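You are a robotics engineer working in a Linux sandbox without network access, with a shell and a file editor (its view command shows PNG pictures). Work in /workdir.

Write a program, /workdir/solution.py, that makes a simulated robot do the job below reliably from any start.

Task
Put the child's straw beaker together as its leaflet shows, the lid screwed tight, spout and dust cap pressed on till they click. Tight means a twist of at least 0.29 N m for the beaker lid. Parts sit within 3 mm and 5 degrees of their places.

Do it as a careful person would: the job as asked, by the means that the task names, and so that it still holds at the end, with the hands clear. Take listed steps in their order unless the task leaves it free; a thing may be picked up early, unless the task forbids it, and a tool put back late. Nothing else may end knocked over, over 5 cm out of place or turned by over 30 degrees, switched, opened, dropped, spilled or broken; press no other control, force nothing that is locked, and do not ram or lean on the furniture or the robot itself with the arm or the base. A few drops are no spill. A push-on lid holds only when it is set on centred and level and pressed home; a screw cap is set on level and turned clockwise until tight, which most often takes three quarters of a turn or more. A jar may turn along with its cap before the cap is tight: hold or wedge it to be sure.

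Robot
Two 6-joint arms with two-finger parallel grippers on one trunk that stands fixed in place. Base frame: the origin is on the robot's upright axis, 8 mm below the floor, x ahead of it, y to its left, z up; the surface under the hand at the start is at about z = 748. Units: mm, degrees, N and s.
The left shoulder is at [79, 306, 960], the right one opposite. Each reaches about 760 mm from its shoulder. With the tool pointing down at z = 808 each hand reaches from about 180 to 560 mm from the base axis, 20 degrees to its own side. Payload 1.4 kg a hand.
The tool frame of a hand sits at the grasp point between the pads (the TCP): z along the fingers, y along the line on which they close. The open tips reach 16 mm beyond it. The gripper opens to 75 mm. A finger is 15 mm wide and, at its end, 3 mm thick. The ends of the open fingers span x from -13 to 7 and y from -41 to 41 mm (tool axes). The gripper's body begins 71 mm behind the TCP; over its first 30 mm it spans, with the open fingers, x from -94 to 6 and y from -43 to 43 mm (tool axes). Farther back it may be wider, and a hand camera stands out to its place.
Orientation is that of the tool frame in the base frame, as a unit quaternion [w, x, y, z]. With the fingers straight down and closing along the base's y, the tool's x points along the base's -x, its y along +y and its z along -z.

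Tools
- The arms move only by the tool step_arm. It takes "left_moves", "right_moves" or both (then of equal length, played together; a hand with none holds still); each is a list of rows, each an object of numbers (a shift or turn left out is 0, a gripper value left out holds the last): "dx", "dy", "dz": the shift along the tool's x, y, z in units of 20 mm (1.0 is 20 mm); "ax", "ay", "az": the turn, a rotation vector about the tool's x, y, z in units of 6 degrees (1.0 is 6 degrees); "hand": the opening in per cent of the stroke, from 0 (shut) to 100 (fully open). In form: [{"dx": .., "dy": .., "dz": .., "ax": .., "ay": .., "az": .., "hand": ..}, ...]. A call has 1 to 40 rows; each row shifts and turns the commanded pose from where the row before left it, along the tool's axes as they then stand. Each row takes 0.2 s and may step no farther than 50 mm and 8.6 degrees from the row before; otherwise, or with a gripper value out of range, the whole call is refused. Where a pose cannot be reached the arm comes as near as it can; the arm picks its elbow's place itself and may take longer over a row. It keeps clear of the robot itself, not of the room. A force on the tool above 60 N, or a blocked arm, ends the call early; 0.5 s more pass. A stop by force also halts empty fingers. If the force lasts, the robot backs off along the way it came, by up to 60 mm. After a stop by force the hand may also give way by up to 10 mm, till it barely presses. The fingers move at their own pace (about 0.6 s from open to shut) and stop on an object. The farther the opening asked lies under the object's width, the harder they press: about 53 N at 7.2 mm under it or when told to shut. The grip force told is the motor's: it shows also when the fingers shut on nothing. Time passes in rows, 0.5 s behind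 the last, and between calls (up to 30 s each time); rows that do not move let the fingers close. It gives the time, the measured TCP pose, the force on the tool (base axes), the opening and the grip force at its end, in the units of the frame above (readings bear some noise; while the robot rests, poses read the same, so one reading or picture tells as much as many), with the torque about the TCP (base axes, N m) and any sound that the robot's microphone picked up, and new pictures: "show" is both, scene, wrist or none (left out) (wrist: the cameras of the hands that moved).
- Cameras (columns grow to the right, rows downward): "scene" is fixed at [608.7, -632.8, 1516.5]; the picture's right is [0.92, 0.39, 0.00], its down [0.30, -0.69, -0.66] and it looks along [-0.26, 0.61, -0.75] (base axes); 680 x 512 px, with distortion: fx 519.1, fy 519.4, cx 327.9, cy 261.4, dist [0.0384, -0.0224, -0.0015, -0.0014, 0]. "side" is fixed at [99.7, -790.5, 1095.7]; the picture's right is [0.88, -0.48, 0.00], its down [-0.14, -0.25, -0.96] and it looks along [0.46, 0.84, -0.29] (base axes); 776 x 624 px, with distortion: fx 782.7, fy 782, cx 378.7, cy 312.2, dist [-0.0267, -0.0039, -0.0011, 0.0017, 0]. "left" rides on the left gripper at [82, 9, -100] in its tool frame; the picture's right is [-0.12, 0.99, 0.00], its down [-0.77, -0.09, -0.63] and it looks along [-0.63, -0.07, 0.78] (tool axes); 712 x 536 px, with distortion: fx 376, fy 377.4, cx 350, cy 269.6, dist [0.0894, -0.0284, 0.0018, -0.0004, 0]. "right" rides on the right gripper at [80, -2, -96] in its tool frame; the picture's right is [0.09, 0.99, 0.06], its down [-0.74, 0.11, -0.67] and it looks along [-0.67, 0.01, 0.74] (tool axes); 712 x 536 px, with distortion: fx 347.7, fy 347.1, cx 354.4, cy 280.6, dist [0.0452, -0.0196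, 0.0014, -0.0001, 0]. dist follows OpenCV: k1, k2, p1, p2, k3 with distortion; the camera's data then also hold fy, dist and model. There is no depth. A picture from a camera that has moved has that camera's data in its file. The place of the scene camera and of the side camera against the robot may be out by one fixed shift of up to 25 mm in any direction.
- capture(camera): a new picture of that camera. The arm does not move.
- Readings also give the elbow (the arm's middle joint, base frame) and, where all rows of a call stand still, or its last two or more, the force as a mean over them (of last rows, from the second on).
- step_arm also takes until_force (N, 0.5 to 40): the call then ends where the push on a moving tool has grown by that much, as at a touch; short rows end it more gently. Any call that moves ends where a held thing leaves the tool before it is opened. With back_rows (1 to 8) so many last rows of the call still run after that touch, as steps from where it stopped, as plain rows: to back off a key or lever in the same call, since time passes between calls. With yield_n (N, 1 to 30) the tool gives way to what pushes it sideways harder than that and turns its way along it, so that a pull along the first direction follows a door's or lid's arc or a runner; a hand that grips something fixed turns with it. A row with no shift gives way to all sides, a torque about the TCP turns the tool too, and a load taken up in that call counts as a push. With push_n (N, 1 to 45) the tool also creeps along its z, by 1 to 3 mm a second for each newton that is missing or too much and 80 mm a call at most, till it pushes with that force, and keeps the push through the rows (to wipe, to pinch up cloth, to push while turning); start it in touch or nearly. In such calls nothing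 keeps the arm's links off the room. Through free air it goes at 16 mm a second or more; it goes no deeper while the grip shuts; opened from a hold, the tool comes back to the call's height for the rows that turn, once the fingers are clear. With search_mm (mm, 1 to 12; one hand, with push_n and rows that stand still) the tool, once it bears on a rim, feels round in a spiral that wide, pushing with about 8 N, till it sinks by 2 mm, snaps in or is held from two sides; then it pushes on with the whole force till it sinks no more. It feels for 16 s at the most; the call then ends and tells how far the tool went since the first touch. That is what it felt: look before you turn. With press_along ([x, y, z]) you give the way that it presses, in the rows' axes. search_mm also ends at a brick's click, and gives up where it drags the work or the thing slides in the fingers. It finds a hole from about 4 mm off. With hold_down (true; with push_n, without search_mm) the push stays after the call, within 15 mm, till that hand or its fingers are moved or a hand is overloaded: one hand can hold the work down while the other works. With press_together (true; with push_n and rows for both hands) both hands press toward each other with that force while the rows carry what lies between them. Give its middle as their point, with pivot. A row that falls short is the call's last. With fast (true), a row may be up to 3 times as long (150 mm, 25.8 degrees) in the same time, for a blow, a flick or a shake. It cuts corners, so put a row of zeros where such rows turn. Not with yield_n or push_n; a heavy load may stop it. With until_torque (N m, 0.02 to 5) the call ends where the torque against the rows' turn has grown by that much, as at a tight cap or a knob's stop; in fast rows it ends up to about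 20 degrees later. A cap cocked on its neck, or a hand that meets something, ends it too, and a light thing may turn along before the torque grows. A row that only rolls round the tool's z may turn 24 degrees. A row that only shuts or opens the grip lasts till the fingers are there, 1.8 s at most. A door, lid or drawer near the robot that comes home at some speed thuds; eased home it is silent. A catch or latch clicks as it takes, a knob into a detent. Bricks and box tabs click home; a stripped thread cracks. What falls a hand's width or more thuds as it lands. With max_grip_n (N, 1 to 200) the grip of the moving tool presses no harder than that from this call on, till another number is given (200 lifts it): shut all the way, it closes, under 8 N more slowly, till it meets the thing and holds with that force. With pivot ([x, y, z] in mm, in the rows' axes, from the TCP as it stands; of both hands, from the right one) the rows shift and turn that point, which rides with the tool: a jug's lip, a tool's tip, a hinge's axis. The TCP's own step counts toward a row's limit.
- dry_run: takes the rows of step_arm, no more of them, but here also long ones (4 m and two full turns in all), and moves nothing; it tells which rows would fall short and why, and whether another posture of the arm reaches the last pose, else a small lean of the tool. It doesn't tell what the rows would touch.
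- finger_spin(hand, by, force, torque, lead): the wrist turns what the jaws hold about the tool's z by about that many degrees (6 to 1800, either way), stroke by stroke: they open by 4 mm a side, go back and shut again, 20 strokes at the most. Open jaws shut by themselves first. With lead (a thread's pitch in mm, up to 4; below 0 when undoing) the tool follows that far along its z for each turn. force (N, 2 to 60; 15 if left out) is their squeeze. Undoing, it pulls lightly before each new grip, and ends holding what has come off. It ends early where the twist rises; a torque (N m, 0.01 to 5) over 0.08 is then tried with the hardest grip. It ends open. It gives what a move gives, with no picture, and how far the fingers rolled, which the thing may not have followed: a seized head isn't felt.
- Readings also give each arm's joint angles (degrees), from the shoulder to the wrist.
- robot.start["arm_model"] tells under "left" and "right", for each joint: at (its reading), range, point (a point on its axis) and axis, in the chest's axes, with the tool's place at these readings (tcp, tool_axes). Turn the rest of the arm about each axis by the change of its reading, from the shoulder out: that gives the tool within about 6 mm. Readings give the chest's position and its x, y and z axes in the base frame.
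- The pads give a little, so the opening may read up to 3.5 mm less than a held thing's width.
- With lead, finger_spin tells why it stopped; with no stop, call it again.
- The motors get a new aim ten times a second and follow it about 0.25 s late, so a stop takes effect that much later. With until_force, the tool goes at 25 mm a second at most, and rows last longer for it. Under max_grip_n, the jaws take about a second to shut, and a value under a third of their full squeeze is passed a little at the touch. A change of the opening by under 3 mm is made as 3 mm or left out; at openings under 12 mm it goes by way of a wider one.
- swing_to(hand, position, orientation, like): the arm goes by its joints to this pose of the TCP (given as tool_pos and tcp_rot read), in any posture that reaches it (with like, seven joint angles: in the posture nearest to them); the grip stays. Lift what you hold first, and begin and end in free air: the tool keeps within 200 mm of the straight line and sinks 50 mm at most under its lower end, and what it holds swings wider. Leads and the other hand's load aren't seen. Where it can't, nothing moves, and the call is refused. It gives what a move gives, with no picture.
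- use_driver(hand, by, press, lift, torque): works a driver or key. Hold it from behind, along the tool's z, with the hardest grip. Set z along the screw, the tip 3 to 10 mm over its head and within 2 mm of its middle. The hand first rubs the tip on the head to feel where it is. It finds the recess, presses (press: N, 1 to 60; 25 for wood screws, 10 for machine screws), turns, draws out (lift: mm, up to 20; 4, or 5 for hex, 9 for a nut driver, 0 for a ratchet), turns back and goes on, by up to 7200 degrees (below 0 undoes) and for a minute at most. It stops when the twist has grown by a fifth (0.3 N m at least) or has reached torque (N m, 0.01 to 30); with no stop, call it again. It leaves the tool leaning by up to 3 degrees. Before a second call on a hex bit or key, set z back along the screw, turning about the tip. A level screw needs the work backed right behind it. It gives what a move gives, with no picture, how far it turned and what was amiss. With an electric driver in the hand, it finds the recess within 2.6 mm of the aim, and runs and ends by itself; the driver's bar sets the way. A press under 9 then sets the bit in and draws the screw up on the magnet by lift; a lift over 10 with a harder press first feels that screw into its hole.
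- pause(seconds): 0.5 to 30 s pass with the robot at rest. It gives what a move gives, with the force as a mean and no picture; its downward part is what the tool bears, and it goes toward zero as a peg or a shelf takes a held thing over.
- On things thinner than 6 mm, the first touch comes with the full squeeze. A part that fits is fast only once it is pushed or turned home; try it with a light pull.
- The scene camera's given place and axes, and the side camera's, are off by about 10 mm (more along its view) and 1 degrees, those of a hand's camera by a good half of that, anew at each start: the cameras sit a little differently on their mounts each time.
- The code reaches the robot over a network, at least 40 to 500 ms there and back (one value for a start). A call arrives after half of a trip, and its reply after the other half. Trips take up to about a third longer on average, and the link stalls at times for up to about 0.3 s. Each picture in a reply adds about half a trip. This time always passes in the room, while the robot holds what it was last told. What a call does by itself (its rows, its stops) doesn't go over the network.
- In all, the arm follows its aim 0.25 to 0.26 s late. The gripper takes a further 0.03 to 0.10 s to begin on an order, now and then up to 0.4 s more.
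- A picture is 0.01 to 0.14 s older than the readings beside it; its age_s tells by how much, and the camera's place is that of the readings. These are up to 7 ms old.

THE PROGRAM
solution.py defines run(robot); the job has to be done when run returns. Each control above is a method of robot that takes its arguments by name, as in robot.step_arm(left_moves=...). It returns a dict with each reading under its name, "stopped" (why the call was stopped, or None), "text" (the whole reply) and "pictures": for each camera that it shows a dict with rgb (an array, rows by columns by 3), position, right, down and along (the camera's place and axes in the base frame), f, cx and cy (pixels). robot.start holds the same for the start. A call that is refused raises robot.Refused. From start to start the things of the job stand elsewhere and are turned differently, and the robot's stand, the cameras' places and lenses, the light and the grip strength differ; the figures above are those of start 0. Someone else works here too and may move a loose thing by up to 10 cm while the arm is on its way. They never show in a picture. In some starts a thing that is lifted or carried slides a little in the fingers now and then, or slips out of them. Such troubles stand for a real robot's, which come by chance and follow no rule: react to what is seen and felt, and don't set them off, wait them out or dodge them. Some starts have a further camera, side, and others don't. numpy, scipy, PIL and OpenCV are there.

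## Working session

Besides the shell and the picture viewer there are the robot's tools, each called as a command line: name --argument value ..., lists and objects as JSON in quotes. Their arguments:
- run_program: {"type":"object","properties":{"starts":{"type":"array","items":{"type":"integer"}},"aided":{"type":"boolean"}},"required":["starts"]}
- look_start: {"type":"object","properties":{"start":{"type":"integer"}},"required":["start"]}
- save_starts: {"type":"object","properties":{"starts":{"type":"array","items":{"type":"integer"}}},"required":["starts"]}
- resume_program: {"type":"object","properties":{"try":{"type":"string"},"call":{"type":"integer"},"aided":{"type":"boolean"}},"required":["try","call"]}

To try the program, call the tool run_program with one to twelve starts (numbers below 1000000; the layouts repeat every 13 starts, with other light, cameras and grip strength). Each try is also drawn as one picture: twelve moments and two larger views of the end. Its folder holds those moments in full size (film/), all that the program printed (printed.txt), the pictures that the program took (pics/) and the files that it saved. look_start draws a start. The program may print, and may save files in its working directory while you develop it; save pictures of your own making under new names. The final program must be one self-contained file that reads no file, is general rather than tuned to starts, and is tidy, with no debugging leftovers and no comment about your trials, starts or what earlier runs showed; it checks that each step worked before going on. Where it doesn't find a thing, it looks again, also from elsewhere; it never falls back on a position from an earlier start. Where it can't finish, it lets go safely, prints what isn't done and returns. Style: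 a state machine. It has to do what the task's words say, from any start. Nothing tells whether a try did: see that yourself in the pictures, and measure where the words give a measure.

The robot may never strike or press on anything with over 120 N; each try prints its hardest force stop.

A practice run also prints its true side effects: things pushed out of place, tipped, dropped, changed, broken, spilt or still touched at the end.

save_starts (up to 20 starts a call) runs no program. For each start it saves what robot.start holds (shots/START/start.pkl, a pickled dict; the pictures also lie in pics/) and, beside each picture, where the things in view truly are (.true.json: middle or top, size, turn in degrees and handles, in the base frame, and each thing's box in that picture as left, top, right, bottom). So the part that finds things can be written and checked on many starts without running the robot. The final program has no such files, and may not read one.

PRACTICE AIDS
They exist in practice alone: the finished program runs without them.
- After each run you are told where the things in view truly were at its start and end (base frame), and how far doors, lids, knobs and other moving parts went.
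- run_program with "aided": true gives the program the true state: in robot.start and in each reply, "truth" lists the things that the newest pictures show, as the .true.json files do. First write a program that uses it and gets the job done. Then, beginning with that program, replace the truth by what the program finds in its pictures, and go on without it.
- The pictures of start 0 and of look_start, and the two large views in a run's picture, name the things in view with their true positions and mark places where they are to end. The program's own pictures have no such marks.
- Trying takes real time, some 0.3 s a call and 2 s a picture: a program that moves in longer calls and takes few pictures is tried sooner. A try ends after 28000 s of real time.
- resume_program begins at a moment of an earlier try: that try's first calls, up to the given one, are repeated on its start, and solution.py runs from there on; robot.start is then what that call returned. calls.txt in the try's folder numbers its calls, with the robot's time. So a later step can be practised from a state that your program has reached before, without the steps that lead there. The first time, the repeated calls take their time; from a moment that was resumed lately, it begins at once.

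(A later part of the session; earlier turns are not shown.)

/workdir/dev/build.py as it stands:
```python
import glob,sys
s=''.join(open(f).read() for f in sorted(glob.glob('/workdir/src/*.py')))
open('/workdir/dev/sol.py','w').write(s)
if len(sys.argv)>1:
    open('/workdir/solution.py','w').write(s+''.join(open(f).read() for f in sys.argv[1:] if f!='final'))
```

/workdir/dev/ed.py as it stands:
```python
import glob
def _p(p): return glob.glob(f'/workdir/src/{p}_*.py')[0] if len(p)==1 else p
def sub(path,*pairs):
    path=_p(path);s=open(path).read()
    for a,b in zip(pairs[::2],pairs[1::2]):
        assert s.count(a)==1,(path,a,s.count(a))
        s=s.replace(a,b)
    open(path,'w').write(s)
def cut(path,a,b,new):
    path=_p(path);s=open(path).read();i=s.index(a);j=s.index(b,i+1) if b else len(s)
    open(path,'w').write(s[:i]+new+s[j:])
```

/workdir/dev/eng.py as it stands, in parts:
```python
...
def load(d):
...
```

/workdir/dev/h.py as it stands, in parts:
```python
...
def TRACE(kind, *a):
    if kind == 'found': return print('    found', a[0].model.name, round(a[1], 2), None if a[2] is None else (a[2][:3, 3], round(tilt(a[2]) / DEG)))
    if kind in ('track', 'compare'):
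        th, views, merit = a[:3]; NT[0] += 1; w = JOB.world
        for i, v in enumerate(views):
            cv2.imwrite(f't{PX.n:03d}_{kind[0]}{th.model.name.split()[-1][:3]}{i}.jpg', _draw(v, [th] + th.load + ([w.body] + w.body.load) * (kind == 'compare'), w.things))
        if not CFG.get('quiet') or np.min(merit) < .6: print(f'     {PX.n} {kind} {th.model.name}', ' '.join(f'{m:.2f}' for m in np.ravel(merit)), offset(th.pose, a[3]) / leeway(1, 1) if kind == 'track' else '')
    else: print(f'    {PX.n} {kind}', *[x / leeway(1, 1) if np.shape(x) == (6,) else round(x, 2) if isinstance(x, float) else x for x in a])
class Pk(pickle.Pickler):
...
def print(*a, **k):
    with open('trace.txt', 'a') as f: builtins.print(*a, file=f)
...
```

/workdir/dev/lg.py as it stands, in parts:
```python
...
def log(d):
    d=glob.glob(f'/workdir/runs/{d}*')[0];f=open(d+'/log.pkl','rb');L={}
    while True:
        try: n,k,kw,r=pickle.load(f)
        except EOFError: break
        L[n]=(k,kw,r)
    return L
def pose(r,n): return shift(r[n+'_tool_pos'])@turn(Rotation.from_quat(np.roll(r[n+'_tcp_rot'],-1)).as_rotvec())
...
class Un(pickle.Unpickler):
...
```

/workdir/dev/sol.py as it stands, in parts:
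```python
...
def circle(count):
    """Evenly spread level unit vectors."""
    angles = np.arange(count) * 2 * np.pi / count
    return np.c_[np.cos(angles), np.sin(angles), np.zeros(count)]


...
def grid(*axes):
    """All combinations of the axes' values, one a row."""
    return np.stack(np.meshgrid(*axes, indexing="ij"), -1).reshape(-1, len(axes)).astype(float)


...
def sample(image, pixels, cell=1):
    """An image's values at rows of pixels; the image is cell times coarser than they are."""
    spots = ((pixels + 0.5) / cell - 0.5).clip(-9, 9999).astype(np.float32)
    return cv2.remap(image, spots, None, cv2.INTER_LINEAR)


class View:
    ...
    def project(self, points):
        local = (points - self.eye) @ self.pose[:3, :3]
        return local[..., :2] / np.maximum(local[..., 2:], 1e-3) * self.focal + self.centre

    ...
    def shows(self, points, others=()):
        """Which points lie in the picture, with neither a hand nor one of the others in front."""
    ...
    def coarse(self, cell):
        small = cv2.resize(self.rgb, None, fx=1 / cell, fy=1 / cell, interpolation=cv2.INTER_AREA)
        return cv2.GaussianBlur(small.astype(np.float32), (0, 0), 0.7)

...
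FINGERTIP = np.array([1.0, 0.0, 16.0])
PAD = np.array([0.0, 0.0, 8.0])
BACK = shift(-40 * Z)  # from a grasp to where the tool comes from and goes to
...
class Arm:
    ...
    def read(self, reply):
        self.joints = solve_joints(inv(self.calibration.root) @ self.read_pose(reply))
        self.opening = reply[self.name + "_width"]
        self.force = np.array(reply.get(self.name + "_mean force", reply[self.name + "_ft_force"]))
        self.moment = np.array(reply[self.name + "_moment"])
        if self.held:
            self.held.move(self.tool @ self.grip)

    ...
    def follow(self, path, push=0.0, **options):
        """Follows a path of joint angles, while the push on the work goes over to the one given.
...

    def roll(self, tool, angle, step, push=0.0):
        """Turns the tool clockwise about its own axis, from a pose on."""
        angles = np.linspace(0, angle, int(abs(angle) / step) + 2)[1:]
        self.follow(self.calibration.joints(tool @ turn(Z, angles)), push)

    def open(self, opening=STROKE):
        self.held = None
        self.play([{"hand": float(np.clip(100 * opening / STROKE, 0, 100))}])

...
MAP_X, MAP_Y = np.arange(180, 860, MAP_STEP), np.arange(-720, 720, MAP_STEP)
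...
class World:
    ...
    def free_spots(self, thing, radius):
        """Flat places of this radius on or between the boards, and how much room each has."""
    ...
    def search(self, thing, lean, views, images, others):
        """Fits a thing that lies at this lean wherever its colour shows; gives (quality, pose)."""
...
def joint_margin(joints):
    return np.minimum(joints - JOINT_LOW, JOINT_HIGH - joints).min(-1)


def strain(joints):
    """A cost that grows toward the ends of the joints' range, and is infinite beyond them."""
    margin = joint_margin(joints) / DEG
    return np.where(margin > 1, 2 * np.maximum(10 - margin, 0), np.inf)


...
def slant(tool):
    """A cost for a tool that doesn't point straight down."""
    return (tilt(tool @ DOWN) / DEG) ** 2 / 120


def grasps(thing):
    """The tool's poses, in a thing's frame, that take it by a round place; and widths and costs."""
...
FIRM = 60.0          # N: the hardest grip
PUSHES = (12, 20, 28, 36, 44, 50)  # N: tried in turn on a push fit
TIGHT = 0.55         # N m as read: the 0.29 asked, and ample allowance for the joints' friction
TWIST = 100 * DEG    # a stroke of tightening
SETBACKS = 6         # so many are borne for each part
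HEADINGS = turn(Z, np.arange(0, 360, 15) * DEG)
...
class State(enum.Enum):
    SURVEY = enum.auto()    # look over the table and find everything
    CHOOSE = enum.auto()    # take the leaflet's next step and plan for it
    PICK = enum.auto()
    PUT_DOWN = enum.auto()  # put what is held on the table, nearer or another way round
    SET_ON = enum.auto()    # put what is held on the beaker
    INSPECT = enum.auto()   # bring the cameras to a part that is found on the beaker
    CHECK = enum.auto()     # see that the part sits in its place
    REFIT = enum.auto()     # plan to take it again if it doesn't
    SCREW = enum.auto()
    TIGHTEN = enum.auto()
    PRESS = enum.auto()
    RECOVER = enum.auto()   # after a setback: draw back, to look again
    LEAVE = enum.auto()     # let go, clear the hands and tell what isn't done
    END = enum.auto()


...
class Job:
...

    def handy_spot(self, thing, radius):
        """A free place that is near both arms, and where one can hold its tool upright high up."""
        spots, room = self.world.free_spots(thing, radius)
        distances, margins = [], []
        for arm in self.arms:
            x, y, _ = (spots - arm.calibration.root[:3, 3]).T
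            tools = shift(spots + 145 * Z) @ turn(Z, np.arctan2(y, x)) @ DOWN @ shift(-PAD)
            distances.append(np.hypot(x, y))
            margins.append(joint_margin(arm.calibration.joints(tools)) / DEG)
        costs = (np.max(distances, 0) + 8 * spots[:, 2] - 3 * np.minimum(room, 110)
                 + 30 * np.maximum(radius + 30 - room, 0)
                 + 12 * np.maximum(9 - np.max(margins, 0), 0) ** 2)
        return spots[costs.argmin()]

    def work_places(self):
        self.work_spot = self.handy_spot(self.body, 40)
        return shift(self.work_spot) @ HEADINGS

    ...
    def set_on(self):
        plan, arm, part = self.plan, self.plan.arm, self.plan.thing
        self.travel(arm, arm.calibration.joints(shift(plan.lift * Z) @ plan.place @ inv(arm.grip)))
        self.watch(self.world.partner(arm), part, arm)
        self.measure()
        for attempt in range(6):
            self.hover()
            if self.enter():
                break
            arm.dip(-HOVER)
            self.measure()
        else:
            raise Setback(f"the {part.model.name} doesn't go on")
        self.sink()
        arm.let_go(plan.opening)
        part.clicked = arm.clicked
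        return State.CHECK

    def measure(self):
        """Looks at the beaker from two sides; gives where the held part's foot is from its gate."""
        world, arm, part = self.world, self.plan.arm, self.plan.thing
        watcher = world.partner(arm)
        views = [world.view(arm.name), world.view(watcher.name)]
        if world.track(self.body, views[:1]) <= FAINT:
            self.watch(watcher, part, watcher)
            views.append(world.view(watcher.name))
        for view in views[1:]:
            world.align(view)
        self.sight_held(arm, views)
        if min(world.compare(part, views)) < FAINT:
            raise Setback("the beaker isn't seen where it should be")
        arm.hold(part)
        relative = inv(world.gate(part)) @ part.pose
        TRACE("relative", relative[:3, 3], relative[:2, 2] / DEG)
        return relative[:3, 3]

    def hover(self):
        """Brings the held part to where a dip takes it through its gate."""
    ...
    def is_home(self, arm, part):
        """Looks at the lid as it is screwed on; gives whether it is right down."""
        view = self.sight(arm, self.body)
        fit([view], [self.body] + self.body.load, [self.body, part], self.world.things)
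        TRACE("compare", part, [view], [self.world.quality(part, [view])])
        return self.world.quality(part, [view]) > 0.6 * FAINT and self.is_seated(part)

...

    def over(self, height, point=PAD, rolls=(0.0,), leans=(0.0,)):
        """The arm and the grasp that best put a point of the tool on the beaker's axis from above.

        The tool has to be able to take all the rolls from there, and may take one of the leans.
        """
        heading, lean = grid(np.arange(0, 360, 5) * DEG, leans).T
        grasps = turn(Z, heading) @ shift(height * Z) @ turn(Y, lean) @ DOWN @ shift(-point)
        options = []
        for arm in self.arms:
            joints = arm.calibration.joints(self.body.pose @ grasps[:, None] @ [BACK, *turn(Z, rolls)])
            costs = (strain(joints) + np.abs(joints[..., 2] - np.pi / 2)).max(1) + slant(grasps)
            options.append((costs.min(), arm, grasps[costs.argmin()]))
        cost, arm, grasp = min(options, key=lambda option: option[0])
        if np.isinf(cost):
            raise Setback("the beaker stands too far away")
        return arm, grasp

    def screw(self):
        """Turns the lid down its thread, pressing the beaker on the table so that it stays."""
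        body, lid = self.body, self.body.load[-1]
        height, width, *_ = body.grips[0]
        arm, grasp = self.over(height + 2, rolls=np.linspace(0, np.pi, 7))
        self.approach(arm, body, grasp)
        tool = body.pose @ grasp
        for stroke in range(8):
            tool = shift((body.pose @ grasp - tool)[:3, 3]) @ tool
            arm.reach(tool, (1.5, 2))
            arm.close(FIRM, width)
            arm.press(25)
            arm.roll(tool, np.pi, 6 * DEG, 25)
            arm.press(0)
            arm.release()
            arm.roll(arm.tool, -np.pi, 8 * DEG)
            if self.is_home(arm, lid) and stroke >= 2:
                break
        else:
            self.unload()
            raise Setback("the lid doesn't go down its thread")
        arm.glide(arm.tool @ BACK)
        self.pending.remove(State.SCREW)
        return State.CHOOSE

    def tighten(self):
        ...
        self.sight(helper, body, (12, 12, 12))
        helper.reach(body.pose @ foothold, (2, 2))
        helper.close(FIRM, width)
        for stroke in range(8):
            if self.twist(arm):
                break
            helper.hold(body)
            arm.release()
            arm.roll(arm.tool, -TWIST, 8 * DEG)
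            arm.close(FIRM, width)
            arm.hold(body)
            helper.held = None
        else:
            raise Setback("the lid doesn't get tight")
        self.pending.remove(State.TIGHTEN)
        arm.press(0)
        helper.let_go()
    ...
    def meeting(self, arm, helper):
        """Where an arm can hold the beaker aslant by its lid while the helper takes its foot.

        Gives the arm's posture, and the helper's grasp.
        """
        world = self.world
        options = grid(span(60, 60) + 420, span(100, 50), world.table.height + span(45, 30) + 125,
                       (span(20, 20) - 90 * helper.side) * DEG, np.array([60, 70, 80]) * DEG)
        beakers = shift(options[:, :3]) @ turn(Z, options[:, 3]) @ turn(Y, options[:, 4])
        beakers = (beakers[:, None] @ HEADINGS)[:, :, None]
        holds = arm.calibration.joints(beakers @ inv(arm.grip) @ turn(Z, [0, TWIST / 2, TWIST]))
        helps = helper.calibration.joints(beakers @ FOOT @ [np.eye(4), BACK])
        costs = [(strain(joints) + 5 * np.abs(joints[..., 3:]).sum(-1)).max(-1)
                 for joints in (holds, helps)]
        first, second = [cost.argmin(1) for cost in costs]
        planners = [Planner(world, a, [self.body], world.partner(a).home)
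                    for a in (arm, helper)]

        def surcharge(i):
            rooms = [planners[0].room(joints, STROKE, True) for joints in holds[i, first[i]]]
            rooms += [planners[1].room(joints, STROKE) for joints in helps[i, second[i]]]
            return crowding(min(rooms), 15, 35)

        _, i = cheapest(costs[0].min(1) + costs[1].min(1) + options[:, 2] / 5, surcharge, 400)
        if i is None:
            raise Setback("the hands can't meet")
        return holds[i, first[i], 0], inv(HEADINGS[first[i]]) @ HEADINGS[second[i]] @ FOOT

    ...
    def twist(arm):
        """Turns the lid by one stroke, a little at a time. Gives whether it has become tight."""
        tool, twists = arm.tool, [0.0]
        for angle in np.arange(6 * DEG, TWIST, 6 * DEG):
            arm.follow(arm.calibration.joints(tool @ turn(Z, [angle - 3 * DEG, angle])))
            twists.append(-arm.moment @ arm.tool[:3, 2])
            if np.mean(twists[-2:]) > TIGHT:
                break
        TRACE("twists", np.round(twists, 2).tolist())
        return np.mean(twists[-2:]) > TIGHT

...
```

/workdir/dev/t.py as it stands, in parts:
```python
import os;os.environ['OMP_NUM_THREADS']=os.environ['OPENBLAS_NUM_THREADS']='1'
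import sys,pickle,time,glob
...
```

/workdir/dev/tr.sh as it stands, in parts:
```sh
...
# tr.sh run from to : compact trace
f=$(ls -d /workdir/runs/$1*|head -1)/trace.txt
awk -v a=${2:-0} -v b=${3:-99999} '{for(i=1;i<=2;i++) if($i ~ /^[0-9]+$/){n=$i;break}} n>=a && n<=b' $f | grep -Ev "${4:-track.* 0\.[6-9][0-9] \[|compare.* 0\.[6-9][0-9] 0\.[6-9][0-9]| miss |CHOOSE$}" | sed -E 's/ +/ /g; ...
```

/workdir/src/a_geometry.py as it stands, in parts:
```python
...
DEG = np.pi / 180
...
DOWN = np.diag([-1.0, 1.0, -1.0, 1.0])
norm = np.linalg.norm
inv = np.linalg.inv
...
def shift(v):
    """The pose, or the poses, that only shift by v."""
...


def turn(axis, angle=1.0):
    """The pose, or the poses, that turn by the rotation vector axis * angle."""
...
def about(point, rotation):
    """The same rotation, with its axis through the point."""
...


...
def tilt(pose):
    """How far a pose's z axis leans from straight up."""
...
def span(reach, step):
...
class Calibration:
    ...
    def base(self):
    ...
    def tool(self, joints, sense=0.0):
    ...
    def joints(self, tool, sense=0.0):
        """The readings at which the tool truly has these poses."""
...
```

```bash
cd /workdir && cat > dev/x.py <<'EOF'
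from lg import *
for d,s in (('025_start0',[404,-24,751]),('029_start18',[436,24,743])):
    F=sorted(glob.glob(f'/workdir/runs/{d}/ck*CHOOSE*'))
    j=Un(open(F[0],'rb')).load()[0]
    for a in j.arms:
        x,y,_=s-a.calibration.root[:3,3]
        print(d,a.name,round(np.hypot(x,y)),a.calibration.base[:3,3].round())
        for h in (104,145): print('   ',h,[(a.calibration.joints(shift(s+h*Z)@turn(Z,np.arctan2(y,x)+k*DEG)@DOWN@shift(-PAD))/DEG).round()[[2,3,5]] for k in (-90,0,90)])
EOF
cd dev && python3 x.py; sed -n 183,313p ../src/a_geometry.py
```

```text
025_start0 left 473 [ 52. 304. 962.]
    104 [array([55., 75., 87.]), array([14., 95.,  2.]), array([ 54.,  75., -83.])]
    145 [array([45., 84., 87.]), array([14., 99.,  2.]), array([ 45.,  85., -83.])]
025_start0 right 441 [  75. -301.  958.]
    104 [array([79., 58., 84.]), array([59., 67., -0.]), array([ 78.,  59., -84.])]
    145 [array([72., 67., 84.]), array([50., 76., -0.]), array([ 71.,  67., -84.])]
029_start18 left 466 [ 52. 303. 961.]
    104 [array([59., 72., 84.]), array([14., 94., -0.]), array([ 59.,  72., -85.])]
    145 [array([51., 81., 84.]), array([14., 99., -0.]), array([ 51.,  81., -85.])]
029_start18 right 496 [  72. -303.  959.]
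    104 [array([50., 73., 83.]), array([14., 90., -2.]), array([ 49.,  73., -87.])]
    145 [array([39., 82., 83.]), array([14., 94., -2.]), array([ 38.,  83., -87.])]
# ------------------------------------------------------------------------------------------------

SIDES = {"left": 1, "right": -1}
SHOULDER_OFFSET, UPPER_ARM, FOREARM, WRIST = 20.0, 264.0, (245.0, 60.0), 74.0
TCP = np.array([44.0, 0.0, 166.3])
JOINT_AXES = (Z, Y, Y, Y, X, -Z)
JOINT_STEPS = ((0, 0, 0), (SHOULDER_OFFSET, 0, 0), (0, 0, UPPER_ARM), (FOREARM[0], 0, FOREARM[1]),
               (0, 0, -WRIST), (0, 0, 0))
JOINT_ZERO = DEG * np.array([0, 0, 90, 90, 0, 0])
JOINT_LOW = DEG * np.array([-110, -25, 19, -83, -82, -113])
JOINT_HIGH = DEG * np.array([110, 112, 165, 84.5, 82, 113])


def chain(joints):
    """The frames of the six joints and of the tool, from the arm's base."""
    joints = np.asarray(joints)
    frame, frames = np.eye(4), []
    for i, (step, axis) in enumerate(zip(JOINT_STEPS, JOINT_AXES)):
        frame = frame @ shift(step) @ turn(axis, joints[..., i] - JOINT_ZERO[i])
        frames.append(frame)
    return np.stack(frames + [frame @ DOWN @ shift(TCP)], -3)


def solve_joints(tool):
    """The joint angles, elbow up, for tool poses given from the arm's base.

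    A pose too far away gives a stretched elbow, which lies outside the joints' range.
    """
    rotation = tool[..., :3, :3]
    wrist = tool[..., :3, 3] - rotation @ TCP
    yaw = np.arctan2(wrist[..., 1], wrist[..., 0])
    local = turn(Z, -yaw)[..., :3, :3] @ rotation
    sway = np.arcsin(np.clip(local[..., 1, 2], -1, 1))
    pitch = np.arctan2(-local[..., 0, 2], -local[..., 2, 2])
    roll = np.arctan2(local[..., 1, 0], local[..., 1, 1])
    out = np.hypot(wrist[..., 0], wrist[..., 1]) - SHOULDER_OFFSET + WRIST * np.sin(pitch)
    up = wrist[..., 2] + WRIST * np.cos(pitch)
    fore = np.hypot(*FOREARM)
    cosine = (out ** 2 + up ** 2 - UPPER_ARM ** 2 - fore ** 2) / (2 * UPPER_ARM * fore)
    bend = np.arccos(np.clip(cosine, -1, 1))
    lift = np.arctan2(out, up) - np.arctan2(fore * np.sin(bend), UPPER_ARM + fore * np.cos(bend))
    elbow = bend + np.arctan2(FOREARM[1], FOREARM[0])
    return np.stack([yaw, lift, elbow, pitch + np.pi - lift - elbow, sway, roll], -1)


def hinge_slopes(axes, pivots, point):
    """How a frame at the point shifts and turns for a turn about each axis: 6 rows."""
    return np.vstack([np.cross(axes, point - pivots).T, np.transpose(axes)])


def joint_slopes(frames, point):
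    axes = np.einsum("ijk,ik->ij", frames[:6, :3, :3], JOINT_AXES)
    return hinge_slopes(axes, frames[:6, :3, 3], point)


class Calibration:
    """How one arm and its camera differ from their readings, as learnt from pictures.

    The values are, in turn: the shift and turn of the arm's base (6) and of the camera on its
    bracket (6), and for each joint its zero error, sag, play and two terms of gear ripple.
    """

    MEAN = np.r_[np.zeros(18), DEG * np.array([0, .05, .03, .4, .4, 0, -.14, 0, 0, 0, -.04, -.03]),
                 np.zeros(12)]
    SPREAD = np.r_[9, 4, 4, DEG * np.array([.3, 1, .1]), leeway(0.5, 0.3),
                   DEG * np.array([.6, .6, .6, 3, 3, 3.5, 1e-3, .03, .03, .25, .3, 1e-3]),
                   np.full(6, .03 * DEG), np.full(12, .12 * DEG)]
    SCATTER = DEG * np.array([.08, .05, .05, .1, .08, .05])
    LINK_WEIGHTS = np.array([0, 0, 12, 5, 7, 3, 3.5])

    def __init__(self, side, bracket):
        self.root = shift([60.0, 300.0 * side, 960.0])
        self.bracket = bracket
        self.values = self.expected = self.MEAN
        self.spread = self.SPREAD

    def expect(self, problem):
        problem.add(self.expected - self.values, {self: np.eye(len(self.values))}, self.spread)

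    def nudge(self, step):
        self.values = self.values + step

    @property
    def base(self):
        return nudged(self.root, self.values[:6])

    @property
    def mount(self):
        """The camera's pose in the tool's frame."""
        return nudged(np.eye(4), self.values[6:12]) @ self.bracket

    def causes(self, joints, sense):
        """What each kind of joint error is proportional to; sense is the way each last moved."""
        frames = chain(joints)
        places = frames[..., :3, 3]
        loads = []
        for i, axis in enumerate(JOINT_AXES):
            lever = self.LINK_WEIGHTS[i:] @ (places[..., i:, :] - places[..., i:i + 1, :]) / 1000
            loads.append(dot(np.cross(lever, -Z), frames[..., i, :3, :3] @ axis))
        ones = np.ones_like(joints)
        return np.stack([ones, np.stack(loads, -1), sense * ones, np.sin(2 * joints),
                         np.cos(2 * joints)], -2)

    def error(self, joints, sense=0.0):
        return (self.causes(joints, sense) * self.values[12:].reshape(5, 6)).sum(-2)

    def frames(self, joints, sense=0.0):
        """Where the joints and the tool truly are at these readings."""
        return self.base @ chain(joints + self.error(joints, sense))

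    def tool(self, joints, sense=0.0):
        return self.frames(joints, sense)[..., 6, :, :]

    def joints(self, tool, sense=0.0):
        """The readings at which the tool truly has these poses."""
        true = solve_joints(inv(self.base) @ tool)
        return true - self.error(true - self.values[12:18], sense)

    def camera(self, joints, sense):
        """The camera's expected pose, its slopes by the values, and its scatter."""
        frames = self.frames(joints, sense)
        pose = frames[6] @ self.mount
        eye, axes = pose[:3, 3], frames[6, :3, :3]
        by_joint = joint_slopes(frames, eye)
        slopes = [np.eye(6, 3), hinge_slopes(np.eye(3), frames[0, :3, 3], eye),
                  np.eye(6, 3) @ axes, hinge_slopes(axes.T, frames[6, :3, 3], eye)]
        slopes += [by_joint * cause for cause in self.causes(joints, sense)]
        floor = np.diag(leeway(0.2, 0.06) ** 2)
        return pose, np.hstack(slopes), (by_joint * self.SCATTER ** 2) @ by_joint.T + floor
```

```bash
cd /workdir && ls dev/*.pk; cat > dev/x.py <<'EOF'
from lg import *
out=[]
for s in (0,14,2,3,4,5,6,7,8,9,11,12):
    w,V=pickle.load(open(f'/workdir/dev/w{s}.pk','rb'))
    P=grid(MAP_X,MAP_Y,[w.table.height])
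    C=[]
    for v in V:
        c=sample(v.coarse(4)/v.white.astype(np.float32),v.project(P)[None],4)[0]
        c=c/np.percentile(v.coarse(4),92)*220
        c[~v.shows(P,w.things)]=np.nan;C.append(c)
    m=np.nan_to_num(np.nanmedian(C,0)).reshape(len(MAP_X),-1,3).clip(0,255).astype(np.uint8)
    sp,room=w.free_spots(w.body,40)
    m=cv2.resize(m,None,fx=3,fy=3,interpolation=cv2.INTER_NEAREST)
    for p in sp[room>70]: m[int((p[0]-180)/8*3)+1,int((p[1]+720)/8*3)+1]=(255,0,255)
    for a in w.arms: cv2.circle(m,(int((300*a.side+720)/8*3),int((60-180)/8*3)),int(430/8*3),(255,255,0))
    out.append(m[::-1,::-1,::-1])
cv2.imwrite('/tmp/m.jpg',np.vstack([np.hstack(out[i:i+3]) for i in range(0,12,3)]))
EOF
cd dev && python3 x.py 2>&1 | grep -v Warn | tail -3
```

```text
dev/003_start0.pk
dev/004_start3.pk
dev/004_start7.pk
dev/004_start9.pk
dev/kin.pk
dev/mounts.pk
dev/shape.pk
dev/w0.pk
dev/w11.pk
dev/w12.pk
dev/w14.pk
dev/w2.pk
dev/w3.pk
dev/w4.pk
dev/w5.pk
dev/w6.pk
dev/w7.pk
dev/w8.pk
dev/w9.pk
  m=np.nan_to_num(np.nanmedian(C,0)).reshape(len(MAP_X),-1,3).clip(0,255).astype(np.uint8)
```

View /tmp/m.jpg

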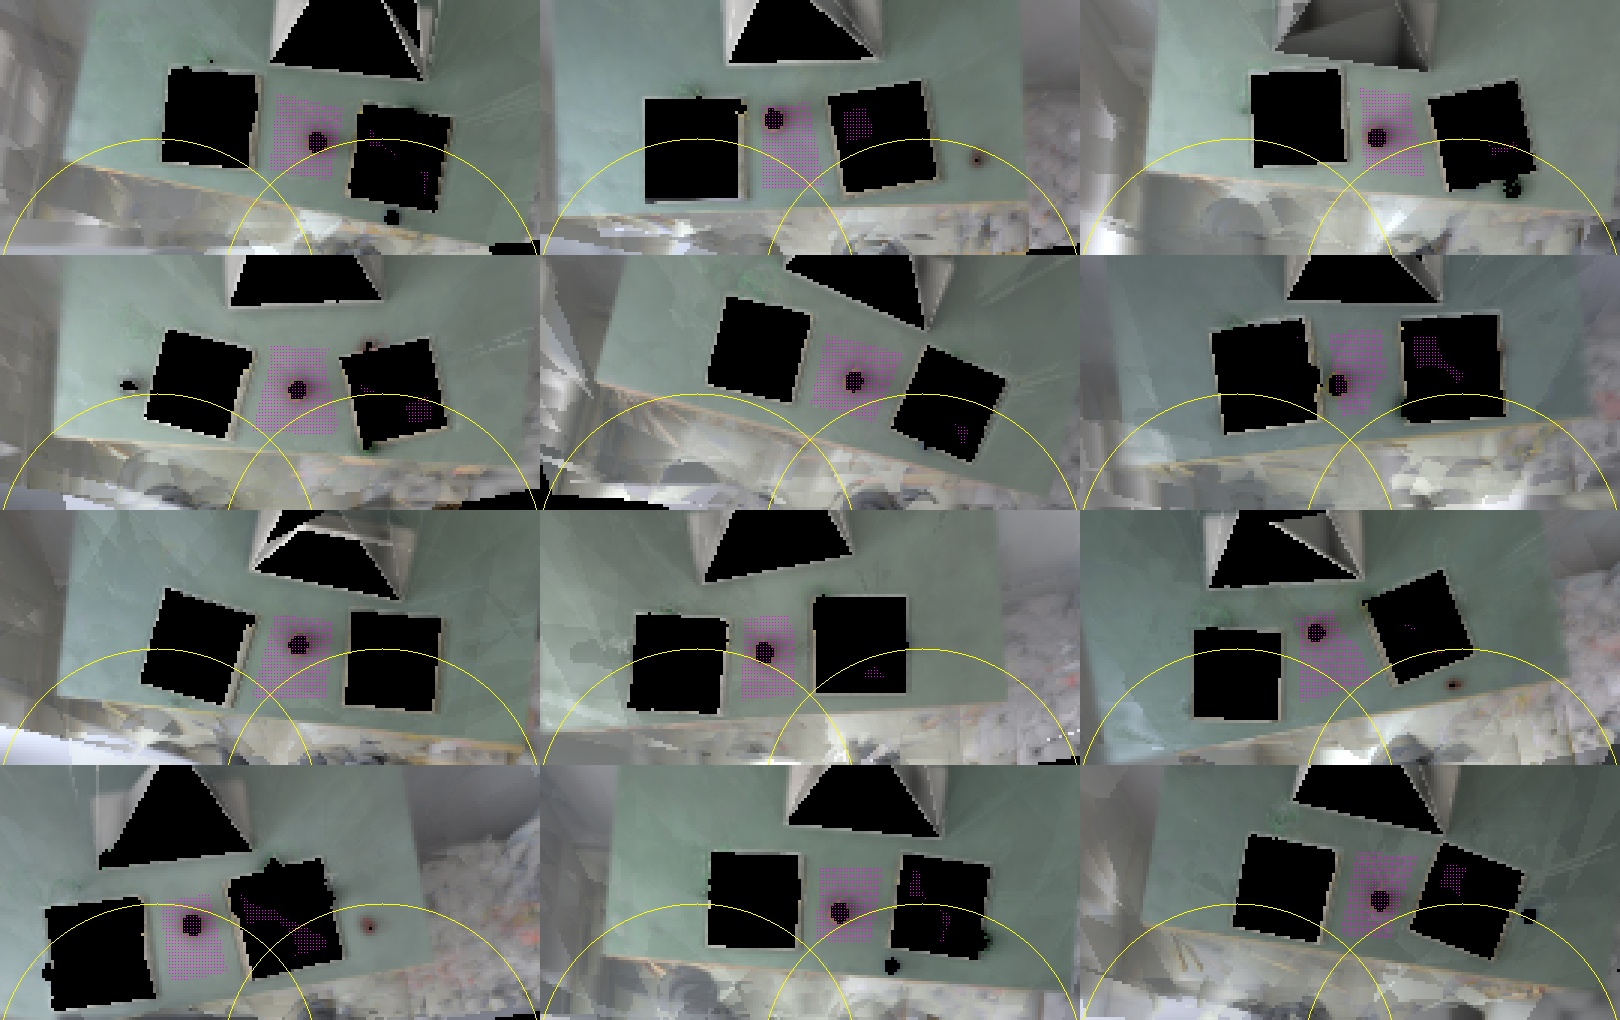

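```bash
cd /workdir && grep -n "def about" -A5 src/a_geometry.py; grep -n "def place" -A4 src/a_geometry.py; grep -n "def turn" -A14 src/a_geometry.py; cat > /tmp/e.py <<'EOF'
import sys; sys.path.insert(0,'/workdir/dev')
from ed import *
cut('g','    def handy_spot(','    def work_places(','''    def handy_spot(self, thing, radius):
        """A free place that is within both arms' reach, and well within one's."""
        spots, room = self.world.free_spots(thing, radius)
        near, far = np.sort([norm((spots - arm.calibration.root[:3, 3])[:, :2], axis=1)
                             for arm in self.arms], 0)
        costs = 3 * np.maximum(near, 420) + far - 3 * np.minimum(room, 110) + 8 * spots[:, 2]
        costs += 30 * (np.maximum(radius + 30 - room, 0) + np.maximum(near - 475, 0))
        return spots[costs.argmin()]

''')
cut('d','    def roll(','    def open(','''    def roll(self, tool, axis, angles, push=0.0):
        """Turns the tool from a pose through these angles, about an axis between its pads."""
        tools = about((tool @ shift(PAD))[:3, 3], turn(axis, angles)) @ tool
        self.follow(self.calibration.joints(tools), push)

''')
sub('g','''        The tool has to be able to take all the rolls from there, and may take one of the leans.
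''','''        The tool may take one of the leans, and has to be able to turn clockwise by all the rolls.
''','''        options = []
        for arm in self.arms:
            joints = arm.calibration.joints(self.body.pose @ grasps[:, None] @ [BACK, *turn(Z, rolls)])
            costs = (strain(joints) + np.abs(joints[..., 2] - np.pi / 2)).max(1) + slant(grasps)
''','''        tools = self.body.pose @ [grasps @ BACK, *[turn(Z, -roll) @ grasps for roll in rolls]]
        options = []
        for arm in self.arms:
            joints = arm.calibration.joints(tools)
            costs = (strain(joints) + np.abs(joints[..., 2] - np.pi / 2)).max(0) + slant(grasps)
''','leans=(0.0,)):','leans=span(15, 15) * DEG):',
'self.over(height + 2, rolls=np.linspace(0, np.pi, 7))','self.over(height + 2, rolls=HALF_TURN[::5])',
'arm.roll(tool, np.pi, 6 * DEG, 25)','arm.roll(tool, -Z, HALF_TURN[1:], 25)',
'arm.roll(arm.tool, -np.pi, 8 * DEG)','arm.roll(arm.tool, Z, HALF_TURN[1:])',
'''TWIST = 100 * DEG    # a stroke of tightening
''','''HALF_TURN = np.arange(0, 181, 6) * DEG  # the steps of a stroke of screwing
TWIST = np.arange(0, 97, 6) * DEG       # and of tightening
''',
'arm.roll(arm.tool, -TWIST, 8 * DEG)','arm.roll(arm.tool, body.pose[:3, 2], TWIST[1:])',
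'beakers @ inv(arm.grip) @ turn(Z, [0, TWIST / 2, TWIST]))','beakers @ turn(Z, -TWIST[::8]) @ inv(arm.grip))',
'''        tool, twists = arm.tool, [0.0]
        for angle in np.arange(6 * DEG, TWIST, 6 * DEG):
            arm.follow(arm.calibration.joints(tool @ turn(Z, [angle - 3 * DEG, angle])))
            twists.append(-arm.moment @ arm.tool[:3, 2])
''','''        tool, axis, twists = arm.tool, arm.held.pose[:3, 2], [0.0]
        for angle in TWIST[1:]:
            arm.roll(tool, -axis, [angle - 3 * DEG, angle])
            twists.append(arm.moment @ axis)
''')
EOF
python3 /tmp/e.py; python3 dev/build.py; cat > dev/x.py <<'EOF'
from lg import *
for d in sorted(glob.glob('/workdir/runs/02[5-9]_*')):
    F=sorted(glob.glob(d+'/ck*CHOOSE*'))
    if not F or int(os.path.basename(F[0])[2:5])>70: continue
    j=Un(open(F[0],'rb')).load()[0]
    s=j.handy_spot(j.body,40)
    spots,room=j.world.free_spots(j.body,40)
    i=norm(spots-s,axis=1).argmin()
    j.body.pose=shift(s);k=j.world.table.scale
    out=[]
    for a in ((99*k,PAD,HALF_TURN[::5]),(97*k,),(161*k+4,FINGERTIP,(0.,),span(30,10)*DEG)):
        try: arm,g=j.over(*a);out.append((arm.name,round(tilt(g@DOWN)/DEG),round(joint_margin(arm.calibration.joints(j.body.pose@g@BACK))/DEG)))
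        except Setback: out.append(None)
    print(os.path.basename(d),s.round(),round(s[2]-j.world.table.height),round(room[i]),[round(norm((s-a.calibration.root[:3,3])[:2])) for a in j.arms],out)
EOF
cd dev && python3 x.py
```

```text
59:def about(point, rotation):
60-    """The same rotation, with its axis through the point."""
61-    return shift(point) @ rotation @ shift(-np.asarray(point))
62-
63-
64-def place(pose, points):
64:def place(pose, points):
65-    """Points given in a pose's frame, in the outer frame."""
66-    return points @ np.swapaxes(pose[..., :3, :3], -1, -2) + pose[..., None, :3, 3]
67-
68-
50:def turn(axis, angle=1.0):
51-    """The pose, or the poses, that turn by the rotation vector axis * angle."""
52-    vector = np.asarray(angle, float)[..., None] * axis
53-    pose = shift(np.zeros_like(vector))
54-    matrices = Rotation.from_rotvec(vector.reshape(-1, 3)).as_matrix()
55-    pose[..., :3, :3] = matrices.reshape(vector.shape + (3,))
56-    return pose
57-
58-
59-def about(point, rotation):
60-    """The same rotation, with its axis through the point."""
61-    return shift(point) @ rotation @ shift(-np.asarray(point))
62-
63-
64-def place(pose, points):
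025_start0 [396. -48. 751.] 0 141 [484, 420] [('right', 0, 21), ('right', 0, 12), ('right', 10, 12)]
025_start3 [388. -40. 736.] 0 164 [472, 419] [('right', 0, 17), ('right', 0, 11), ('right', 10, 12)]
025_start4 [ 428. -112.  742.] 0 177 [552, 413] [('right', 0, 22), ('right', 0, 14), ('right', 0, 10)]
025_start7 [364.  40. 745.] 0 127 [400, 456] [('left', 0, 18), ('left', 0, 19), ('left', 10, 12)]
027_start6 [356.   0. 738.] 0 130 [421, 421] [('right', 0, 18), ('right', 0, 12), ('right', 10, 12)]
027_start8 [372.  32. 751.] 0 185 [411, 456] [('left', 0, 17), ('left', 0, 14), ('left', 10, 11)]
027_start9 [308. 112. 740.] 0 113 [311, 481] [('left', 0, 27), ('left', 0, 25), ('left', 0, 10)]
028_start11 [396. -48. 736.] 0 114 [484, 420] [('right', 0, 20), ('right', 0, 10), ('right', 10, 15)]
028_start12 [404. -56. 737.] 0 160 [495, 422] [('right', 0, 19), ('right', 0, 14), ('right', 10, 13)]
029_start11 [396. -48. 736.] 0 114 [484, 420] [('right', 0, 20), ('right', 0, 10), ('right', 10, 15)]
029_start13 [396. -56. 749.] 0 147 [490, 415] [('right', 0, 21), ('right', 0, 13), ('right', 10, 13)]
029_start14 [356.  16. 735.] 0 165 [410, 433] [('left', 0, 17), ('left', 0, 12), ('left', 10, 10)]
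029_start15 [404. -56. 741.] 0 126 [495, 422] [('right', 0, 22), ('right', 0, 12), ('right', 0, 10)]
029_start16 [380. -32. 737.] 0 157 [461, 417] [('right', 0, 16), ('right', 0, 12), ('right', 10, 12)]
029_start18 [436.  16. 743.] 0 112 [471, 491] [('right', 15, 8), ('right', 0, 9), ('left', 20, 18)]
```

```bash
cd /workdir && cat > dev/st.py <<'EOF'
#!/usr/bin/env python3
"""compact statistics of runs: python3 dev/st.py 029"""
import sys,glob,re,numpy as np
for d in sorted(glob.glob(f'/workdir/runs/{sys.argv[1]}*'),key=lambda d:(d.split('_')[0],int(d.split('start')[1]))):
    try: T=open(d+'/trace.txt').read().splitlines()
    except FileNotFoundError: continue
    out=[];low={}
    for l in T:
        w=l.split()
        v=[float(x) for x in re.findall(r'-?\d+\.\d*',l)]
        if l.startswith('=='):
            st=w[4]
            if st=='PICK':
                m=re.search(r'PICK (.*) (left|right) cost (\d+) pitch (\d+)',l);out.append(f"| {w[1]} {m[1].split()[-1][:4] if 'seal' not in m[1] else 'seal'} {m[2][0]} c{m[3]} p{m[4]}" if m else '| PICK?')
            elif st in('SCREW','TIGHTEN','PRESS','PUT_DOWN','INSPECT','REFIT'): out.append(st[:3].lower())
        elif l.startswith('SETBACK'): out.append('<<'+l[8:70]+'>>')
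        elif len(w)>1 and w[1]=='relative':
            if v[2]<3.5: out.append(f"d{np.hypot(*v[:2]):.1f},{v[2]:.0f}"+('!' if v[2]>-1.6 else ''))
            elif v[2]<16: out.append('h')
        elif len(w)>1 and w[1]=='sink' and v[2]>4: out.append(f'BIND{v[2]:.0f}')
        elif len(w)>1 and w[1]=='seated': out.append(f"s{np.hypot(*v[:2]):.1f},{v[2]:.1f}"+(f",t{np.hypot(*v[3:5]):.0f}" if np.hypot(*v[3:5])>2 else ''))
        elif len(w)>1 and w[1]=='twists': out.append(f"tw{len(v)}:{v[-1]}")
        elif len(w)>1 and w[1]=='push': out.append(w[2])
        elif w[0]=='!': out.append('!'+re.sub(r"[{}']|heard: |'heard': ",'',' '.join(w[2:]))[:20])
        elif len(w)>1 and w[1] in('track','compare'):
            q=min(v[:1] if w[1]=='track' else v[:2])
            if q<.45: low[w[0]]=f"{w[0]}{w[1][0]}{w[2][:3]}{q:.2f}"
    print(d.split('/')[-1],' '.join(out),'LOW',' '.join(list(low.values())[:8]),'\n')
EOF
python3 dev/st.py 029
```

```text
029_start11 | 58 body r c3 p0 put | 75 ring l c8 p10 h d0.9,-2 s0.6,0.2 | 107 stra l c2 p10 h h d0.9,-2! d1.5,-2 s0.3,-0.3 | 148 seal l c9 p10 h d0.9,-2 s0.6,0.1 | 179 lid r c16 p0 h h d0.5,-4 s0.3,3.8 scr s0.0,2.4 s0.2,0.9 s0.4,-0.4 tig tw4:0.65 put | 292 stra r c12 p10 h d0.9,-5 s0.2,0.2 | 331 spou r c70 p50 h d1.5,-4 s0.3,0.7 pre 12 !heard: snap 20 | 379 cap r c2 p0 h h d0.2,-5 s0.3,1.3 pre !heard: snap 12 LOW  

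029_start13 | 58 body r c1 p0 put | 75 ring l c31 p40 h d2.7,-5 s1.6,1.0 | 113 stra l c7 p20 h h h h d0.9,-0! d1.0,-0! h h d1.0,-0! d1.1,-0! h h h h d0.3,-0! d0.4,-1! h h h d0.2,-3 s0.9,0.3 | 225 seal l c14 p20 h d0.6,-4 s0.8,0.5 | 258 lid r c15 p0 h d2.0,-5 s0.2,4.1 scr s0.8,2.8 s0.4,1.1 s1.2,-1.0 tig tw6:40.1 put | 372 stra r c12 p10 h h d0.4,-5 s0.1,0.4 | 411 spou r c77 p60 h d2.3,-7 s0.2,1.0 pre !heard: snap 12 | 456 cap r c44 p30 h h d0.3,-4 s0.0,1.5 pre 12 20 !heard: snap 28 LOW  

029_start14 | 58 body l c12 p20 put | 76 ring l c64 p50 h h h d1.9,-5 s0.8,0.5 | 116 stra l c2 p0 h d1.1,-4 s0.5,-0.1 | 149 seal l c8 p0 h d1.6,-6 s1.5,-0.4 | 176 lid r c11 p0 h d1.0,-6 s0.7,6.0 scr s0.7,4.4 s1.6,2.8 s1.7,1.2 tig tw17:0.01 tw11:0.75 put | 315 stra r c26 p20 h d0.5,-2! d0.6,-3 s0.3,-0.3 | 354 spou r c66 p80 h d1.5,-7 s1.4,1.5 pre 12 20 28 36 !heard: snap 44 | 407 cap r c2 p10 h h d0.5,-4 s0.5,1.5 pre !heard: snap 12 LOW  

029_start15 | 58 body r c3 p0 put | 75 ring l c15 p20 h d2.5,0! d1.8,-6 s0.7,0.5 | 108 stra l c7 p20 h h d0.5,-0! d0.4,-0! h h h d1.3,-4 s0.9,0.2 | 176 seal l c14 p10 h d1.1,-3 s1.1,0.1 | 213 lid r c3 p0 h d0.5,-4 s0.6,3.7 scr s0.6,1.7 s0.2,0.1 s0.5,0.1 tig tw4:0.79 put | 330 stra r c14 p10 h d0.9,-5 s0.6,0.2 | 367 spou r c33 p100 put | 385 spou r c57 p70 h h h d2.4,-7 s0.1,1.2 pre 12 20 28 36 !heard: snap 44 | 455 cap r c1 p0 h h h d1.9,-4 s1.2,1.6 pre 12 !heard: snap 20 LOW 431tbea0.43 466tdus0.40 471cdus0.44 486tdus0.44 

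029_start16 | 58 body r c3 p10 put | 78 ring l c11 p20 h d1.4,-2 s0.2,0.9 | 116 stra l c47 p70 h d1.3,-1! d1.9,-1! h h d0.9,-8 s0.8,0.1 | 174 seal l c10 p0 h d0.7,-1! d0.9,-2 s1.4,0.5 | 217 lid r c8 p0 h d1.3,-4 s0.5,4.7 scr s0.9,3.9 s1.2,2.5 s0.6,0.7 tig tw14:0.75 put | 340 stra r c22 p10 h d0.4,-2 s0.7,0.3 | 373 spou r c91 p50 h d2.3,-3 s1.1,0.7 pre 12 20 28 36 !heard: snap 44 | 426 cap r c6 p10 h d1.0,-1! d1.4,-4 s0.6,1.7 pre 12 20 !heard: snap 28 LOW  

029_start18 | 58 body l c11 p20 put | 75 ring l c72 p50 h h h d2.4,-6 s1.1,0.6 | 117 stra l c7 p20 h d0.9,-4 s0.7,0.2 | 153 seal l c9 p10 h h d0.4,-3 s1.1,0.2 | 188 lid r c14 p10 h h d1.3,-3 s0.1,5.4 scr <<228 SCREW (4): the beaker stands too far away>> scr <<290 SCREW (4): the beaker stands too far away>> scr <<346 SCREW (4): the beaker stands too far away>> scr <<402 SCREW (4): the beaker stands too far away>> LOW  
```

```bash
cd /workdir && grep -h "twists" runs/029_start13/trace.txt; for s in 14 15 16 11; do grep -h -B1 " push " runs/029_start$s/trace.txt | grep -v '^--' | sed -E 's/ +/ /g' | tr '\n' ';'; echo; done; cat > dev/x.py <<'EOF'
from lg import *
L=log('029_start13')
import re
n=int(re.search(r'(\d+) twists',open('/workdir/runs/029_start13/trace.txt').read())[1])
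for i in range(n-6,n+3):
    r=L[i][2]; print(i,[r[k] for k in ('right_ft_force','right_moment','left_ft_force','left_moment')],(joints(r,'right')/DEG).round(1),(joints(r,'left')/DEG).round(0))
EOF
cd dev; python3 x.py
```

```text
    355 twists [ 0.   0.3  0.3  4.6 30.4 40.1]
 397 width 9.9 None; 398 push 12 [ 0. -0.1 12. ] [-1.5 2.4 45.2] 9.9; 399 push 20 [ 0.2 0.4 20. ] [-2.7 2.1 44. ] 9.9; 400 push 28 [-0.1 -0.1 26.2] [-5.4 3.3 37.9] 9.9; 401 push 36 [ 1. -0.8 34.6] [-6.1 3.1 36.8] 9.9; ! 402 {'heard': 'snap'}; 402 push 44 [ 1. -0.3 40.2] [-6.5 3.6 35. ] 9.9; ! 459 {'heard': 'snap'}; 459 push 12 [ 0.6 -0.2 10. ] [-2.2 5.7 64.2] 0.0;
 445 width 9.5 None; 446 push 12 [-0.3 -0.8 8.8] [-2. -1.5 41.5] 9.5; 447 push 20 [-0.2 -0.3 17.4] [-2.8 -1.1 39.4] 9.5; 448 push 28 [-0.3 -0.1 24.7] [-4.8 -1.7 36.4] 9.5; 449 push 36 [ 0.6 0.2 30.8] [-6. -2.2 31.1] 9.5; ! 450 {'heard': 'snap'}; 450 push 44 [ 0.7 1. 36.9] [-5.7 -2.7 28.7] 9.5; 526 width 0.0 None; 527 push 12 [-0.5 -0.3 7.8] [-6.7 -4.8 62.6] 0.0; ! 528 {'heard': 'snap'}; 528 push 20 [ 0.9 0.3 16.8] [-7.9 -4.4 60.1] 0.0;
 416 width 8.8 None; 417 push 12 [ 0.8 0.4 11.3] [-0.2 -2.5 44.2] 8.8; 418 push 20 [ 0.1 0.2 19. ] [ 0.2 -4.2 43.3] 8.8; 419 push 28 [ 0. -0.4 24.9] [ 1.2 -7.2 37.4] 8.8; 420 push 36 [ 0. -0.4 33.2] [ 1.5 -7.8 36.1] 8.8; ! 421 {'heard': 'snap'}; 421 push 44 [ 1.4 0.5 39. ] [ 2.7 -8. 34.4] 8.8; 467 width 0.0 None; 468 push 12 [-1. -1. 9.4] [ 0.9 -3.1 61.1] 0.0; 469 push 20 [-0.2 -0.3 17. ] [ 1.8 -4.6 59.7] 0.0; ! 470 {'heard': 'snap'}; 470 push 28 [ 0.5 0.3 24.3] [ 3.2 -6.7 56.1] 0.0;
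 372 width 9.0 None; 373 push 12 [-1.4 -0.7 9.9] [ 1.2 1.6 43.4] 9.0; ! 374 {'heard': 'snap'}; 374 push 20 [-0. 0.5 17.5] [ 2. 0.8 41.2] 9.0; ! 418 {'heard': 'snap'}; 418 push 12 [1. 1. 9.5] [ 3.1 2.9 60.6] 0.0;
349 [[2.5, -0.9, -2.5], [-0.1, -0.03, -0.02], [2.2, 0.8, -1.2], [0.0, 0.05, 0.0]] [ 18.4  43.2  85.   51.8  70.  -45.3] [-18.  32. 129. -30. -65.   8.]
350 [[0.9, 1.3, -1.7], [-0.06, -0.05, -0.05], [0.0, 0.5, -0.8], [-0.05, 0.02, 0.06]] [ 18.4  43.2  85.1  51.7  70.  -45.3] [-18.  32. 129. -29. -65.   8.]
351 [[3.1, -2.4, -1.7], [0.14, -0.16, 0.2], [0.6, 1.2, -0.1], [-0.17, 0.13, -0.12]] [ 18.3  44.6  83.9  52.1  70.3 -41. ] [-18.  32. 129. -29. -65.   8.]
352 [[0.7, -3.0, -2.2], [0.15, -0.16, 0.3], [1.2, 1.1, 0.4], [-0.27, 0.08, -0.11]] [ 18.2  45.3  83.1  52.6  70.3 -36.6] [-18.  32. 129. -28. -65.   8.]
353 [[-1.4, 0.4, 0.1], [-0.01, -0.09, 0.0], [-0.2, 0.5, 0.1], [-0.06, 0.02, -0.04]] [ 18.1  46.1  82.6  51.9  70.3 -30. ] [-18.  32. 129. -28. -65.   8.]
354 [[-0.8, -1.9, -0.7], [0.2, -0.37, 0.38], [2.1, 0.0, -0.4], [-0.26, 0.37, -0.2]] [ 18.1  47.   81.6  52.7  70.4 -27.1] [-18.  32. 129. -28. -65.   8.]
355 [[-0.4, -2.0, -1.3], [0.35, -0.43, 0.57], [3.1, 0.4, 0.3], [-0.44, 0.53, -0.31]] [ 18.   47.3  81.9  52.1  70.4 -22.5] [-18.  32. 129. -28. -66.   7.]
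356 [[-1.1, -0.5, -1.5], [-0.09, -0.1, -0.1], [0.6, 0.9, -0.6], [0.03, 0.11, 0.09]] [ 18.2  47.3  82.   51.7  70.5 -23. ] [-18.  32. 129. -27. -65.   7.]
357 [[-1.4, 0.8, -1.8], [-0.06, -0.04, -0.03], [0.3, -0.6, -0.5], [0.01, 0.1, 0.0]] [ 18.2  47.3  82.   51.7  70.5 -23. ] [-18.  32. 129. -29. -66.   8.]
```

```bash
cd /workdir && cat > /tmp/e.py <<'EOF'
import sys; sys.path.insert(0,'/workdir/dev')
from ed import *
sub('g','(12, 20, 28, 36, 44, 50)','(12, 20, 28, 36, 44, 50, 55)',
'''        tool = body.pose @ grasp
        for stroke in range(8):
''','''        tool, strokes_home = body.pose @ grasp, 0
        for stroke in range(9):
''',
'''            if self.is_home(arm, lid) and stroke >= 2:
''','''            strokes_home += self.is_home(arm, lid) and stroke > 0
            if strokes_home == 2:
''','''        for attempt in range(6):
            self.hover()''','''        for attempt in range(8):
            self.hover()''')
sub('/workdir/dev/h.py','if np.shape(x) == (6,) else','if isinstance(x, np.ndarray) and x.shape == (6,) else')
EOF
python3 /tmp/e.py; echo '{"setbacks":3}' > dev/cfg.json; python3 dev/build.py dev/h.py
```

```text
(no output)
```

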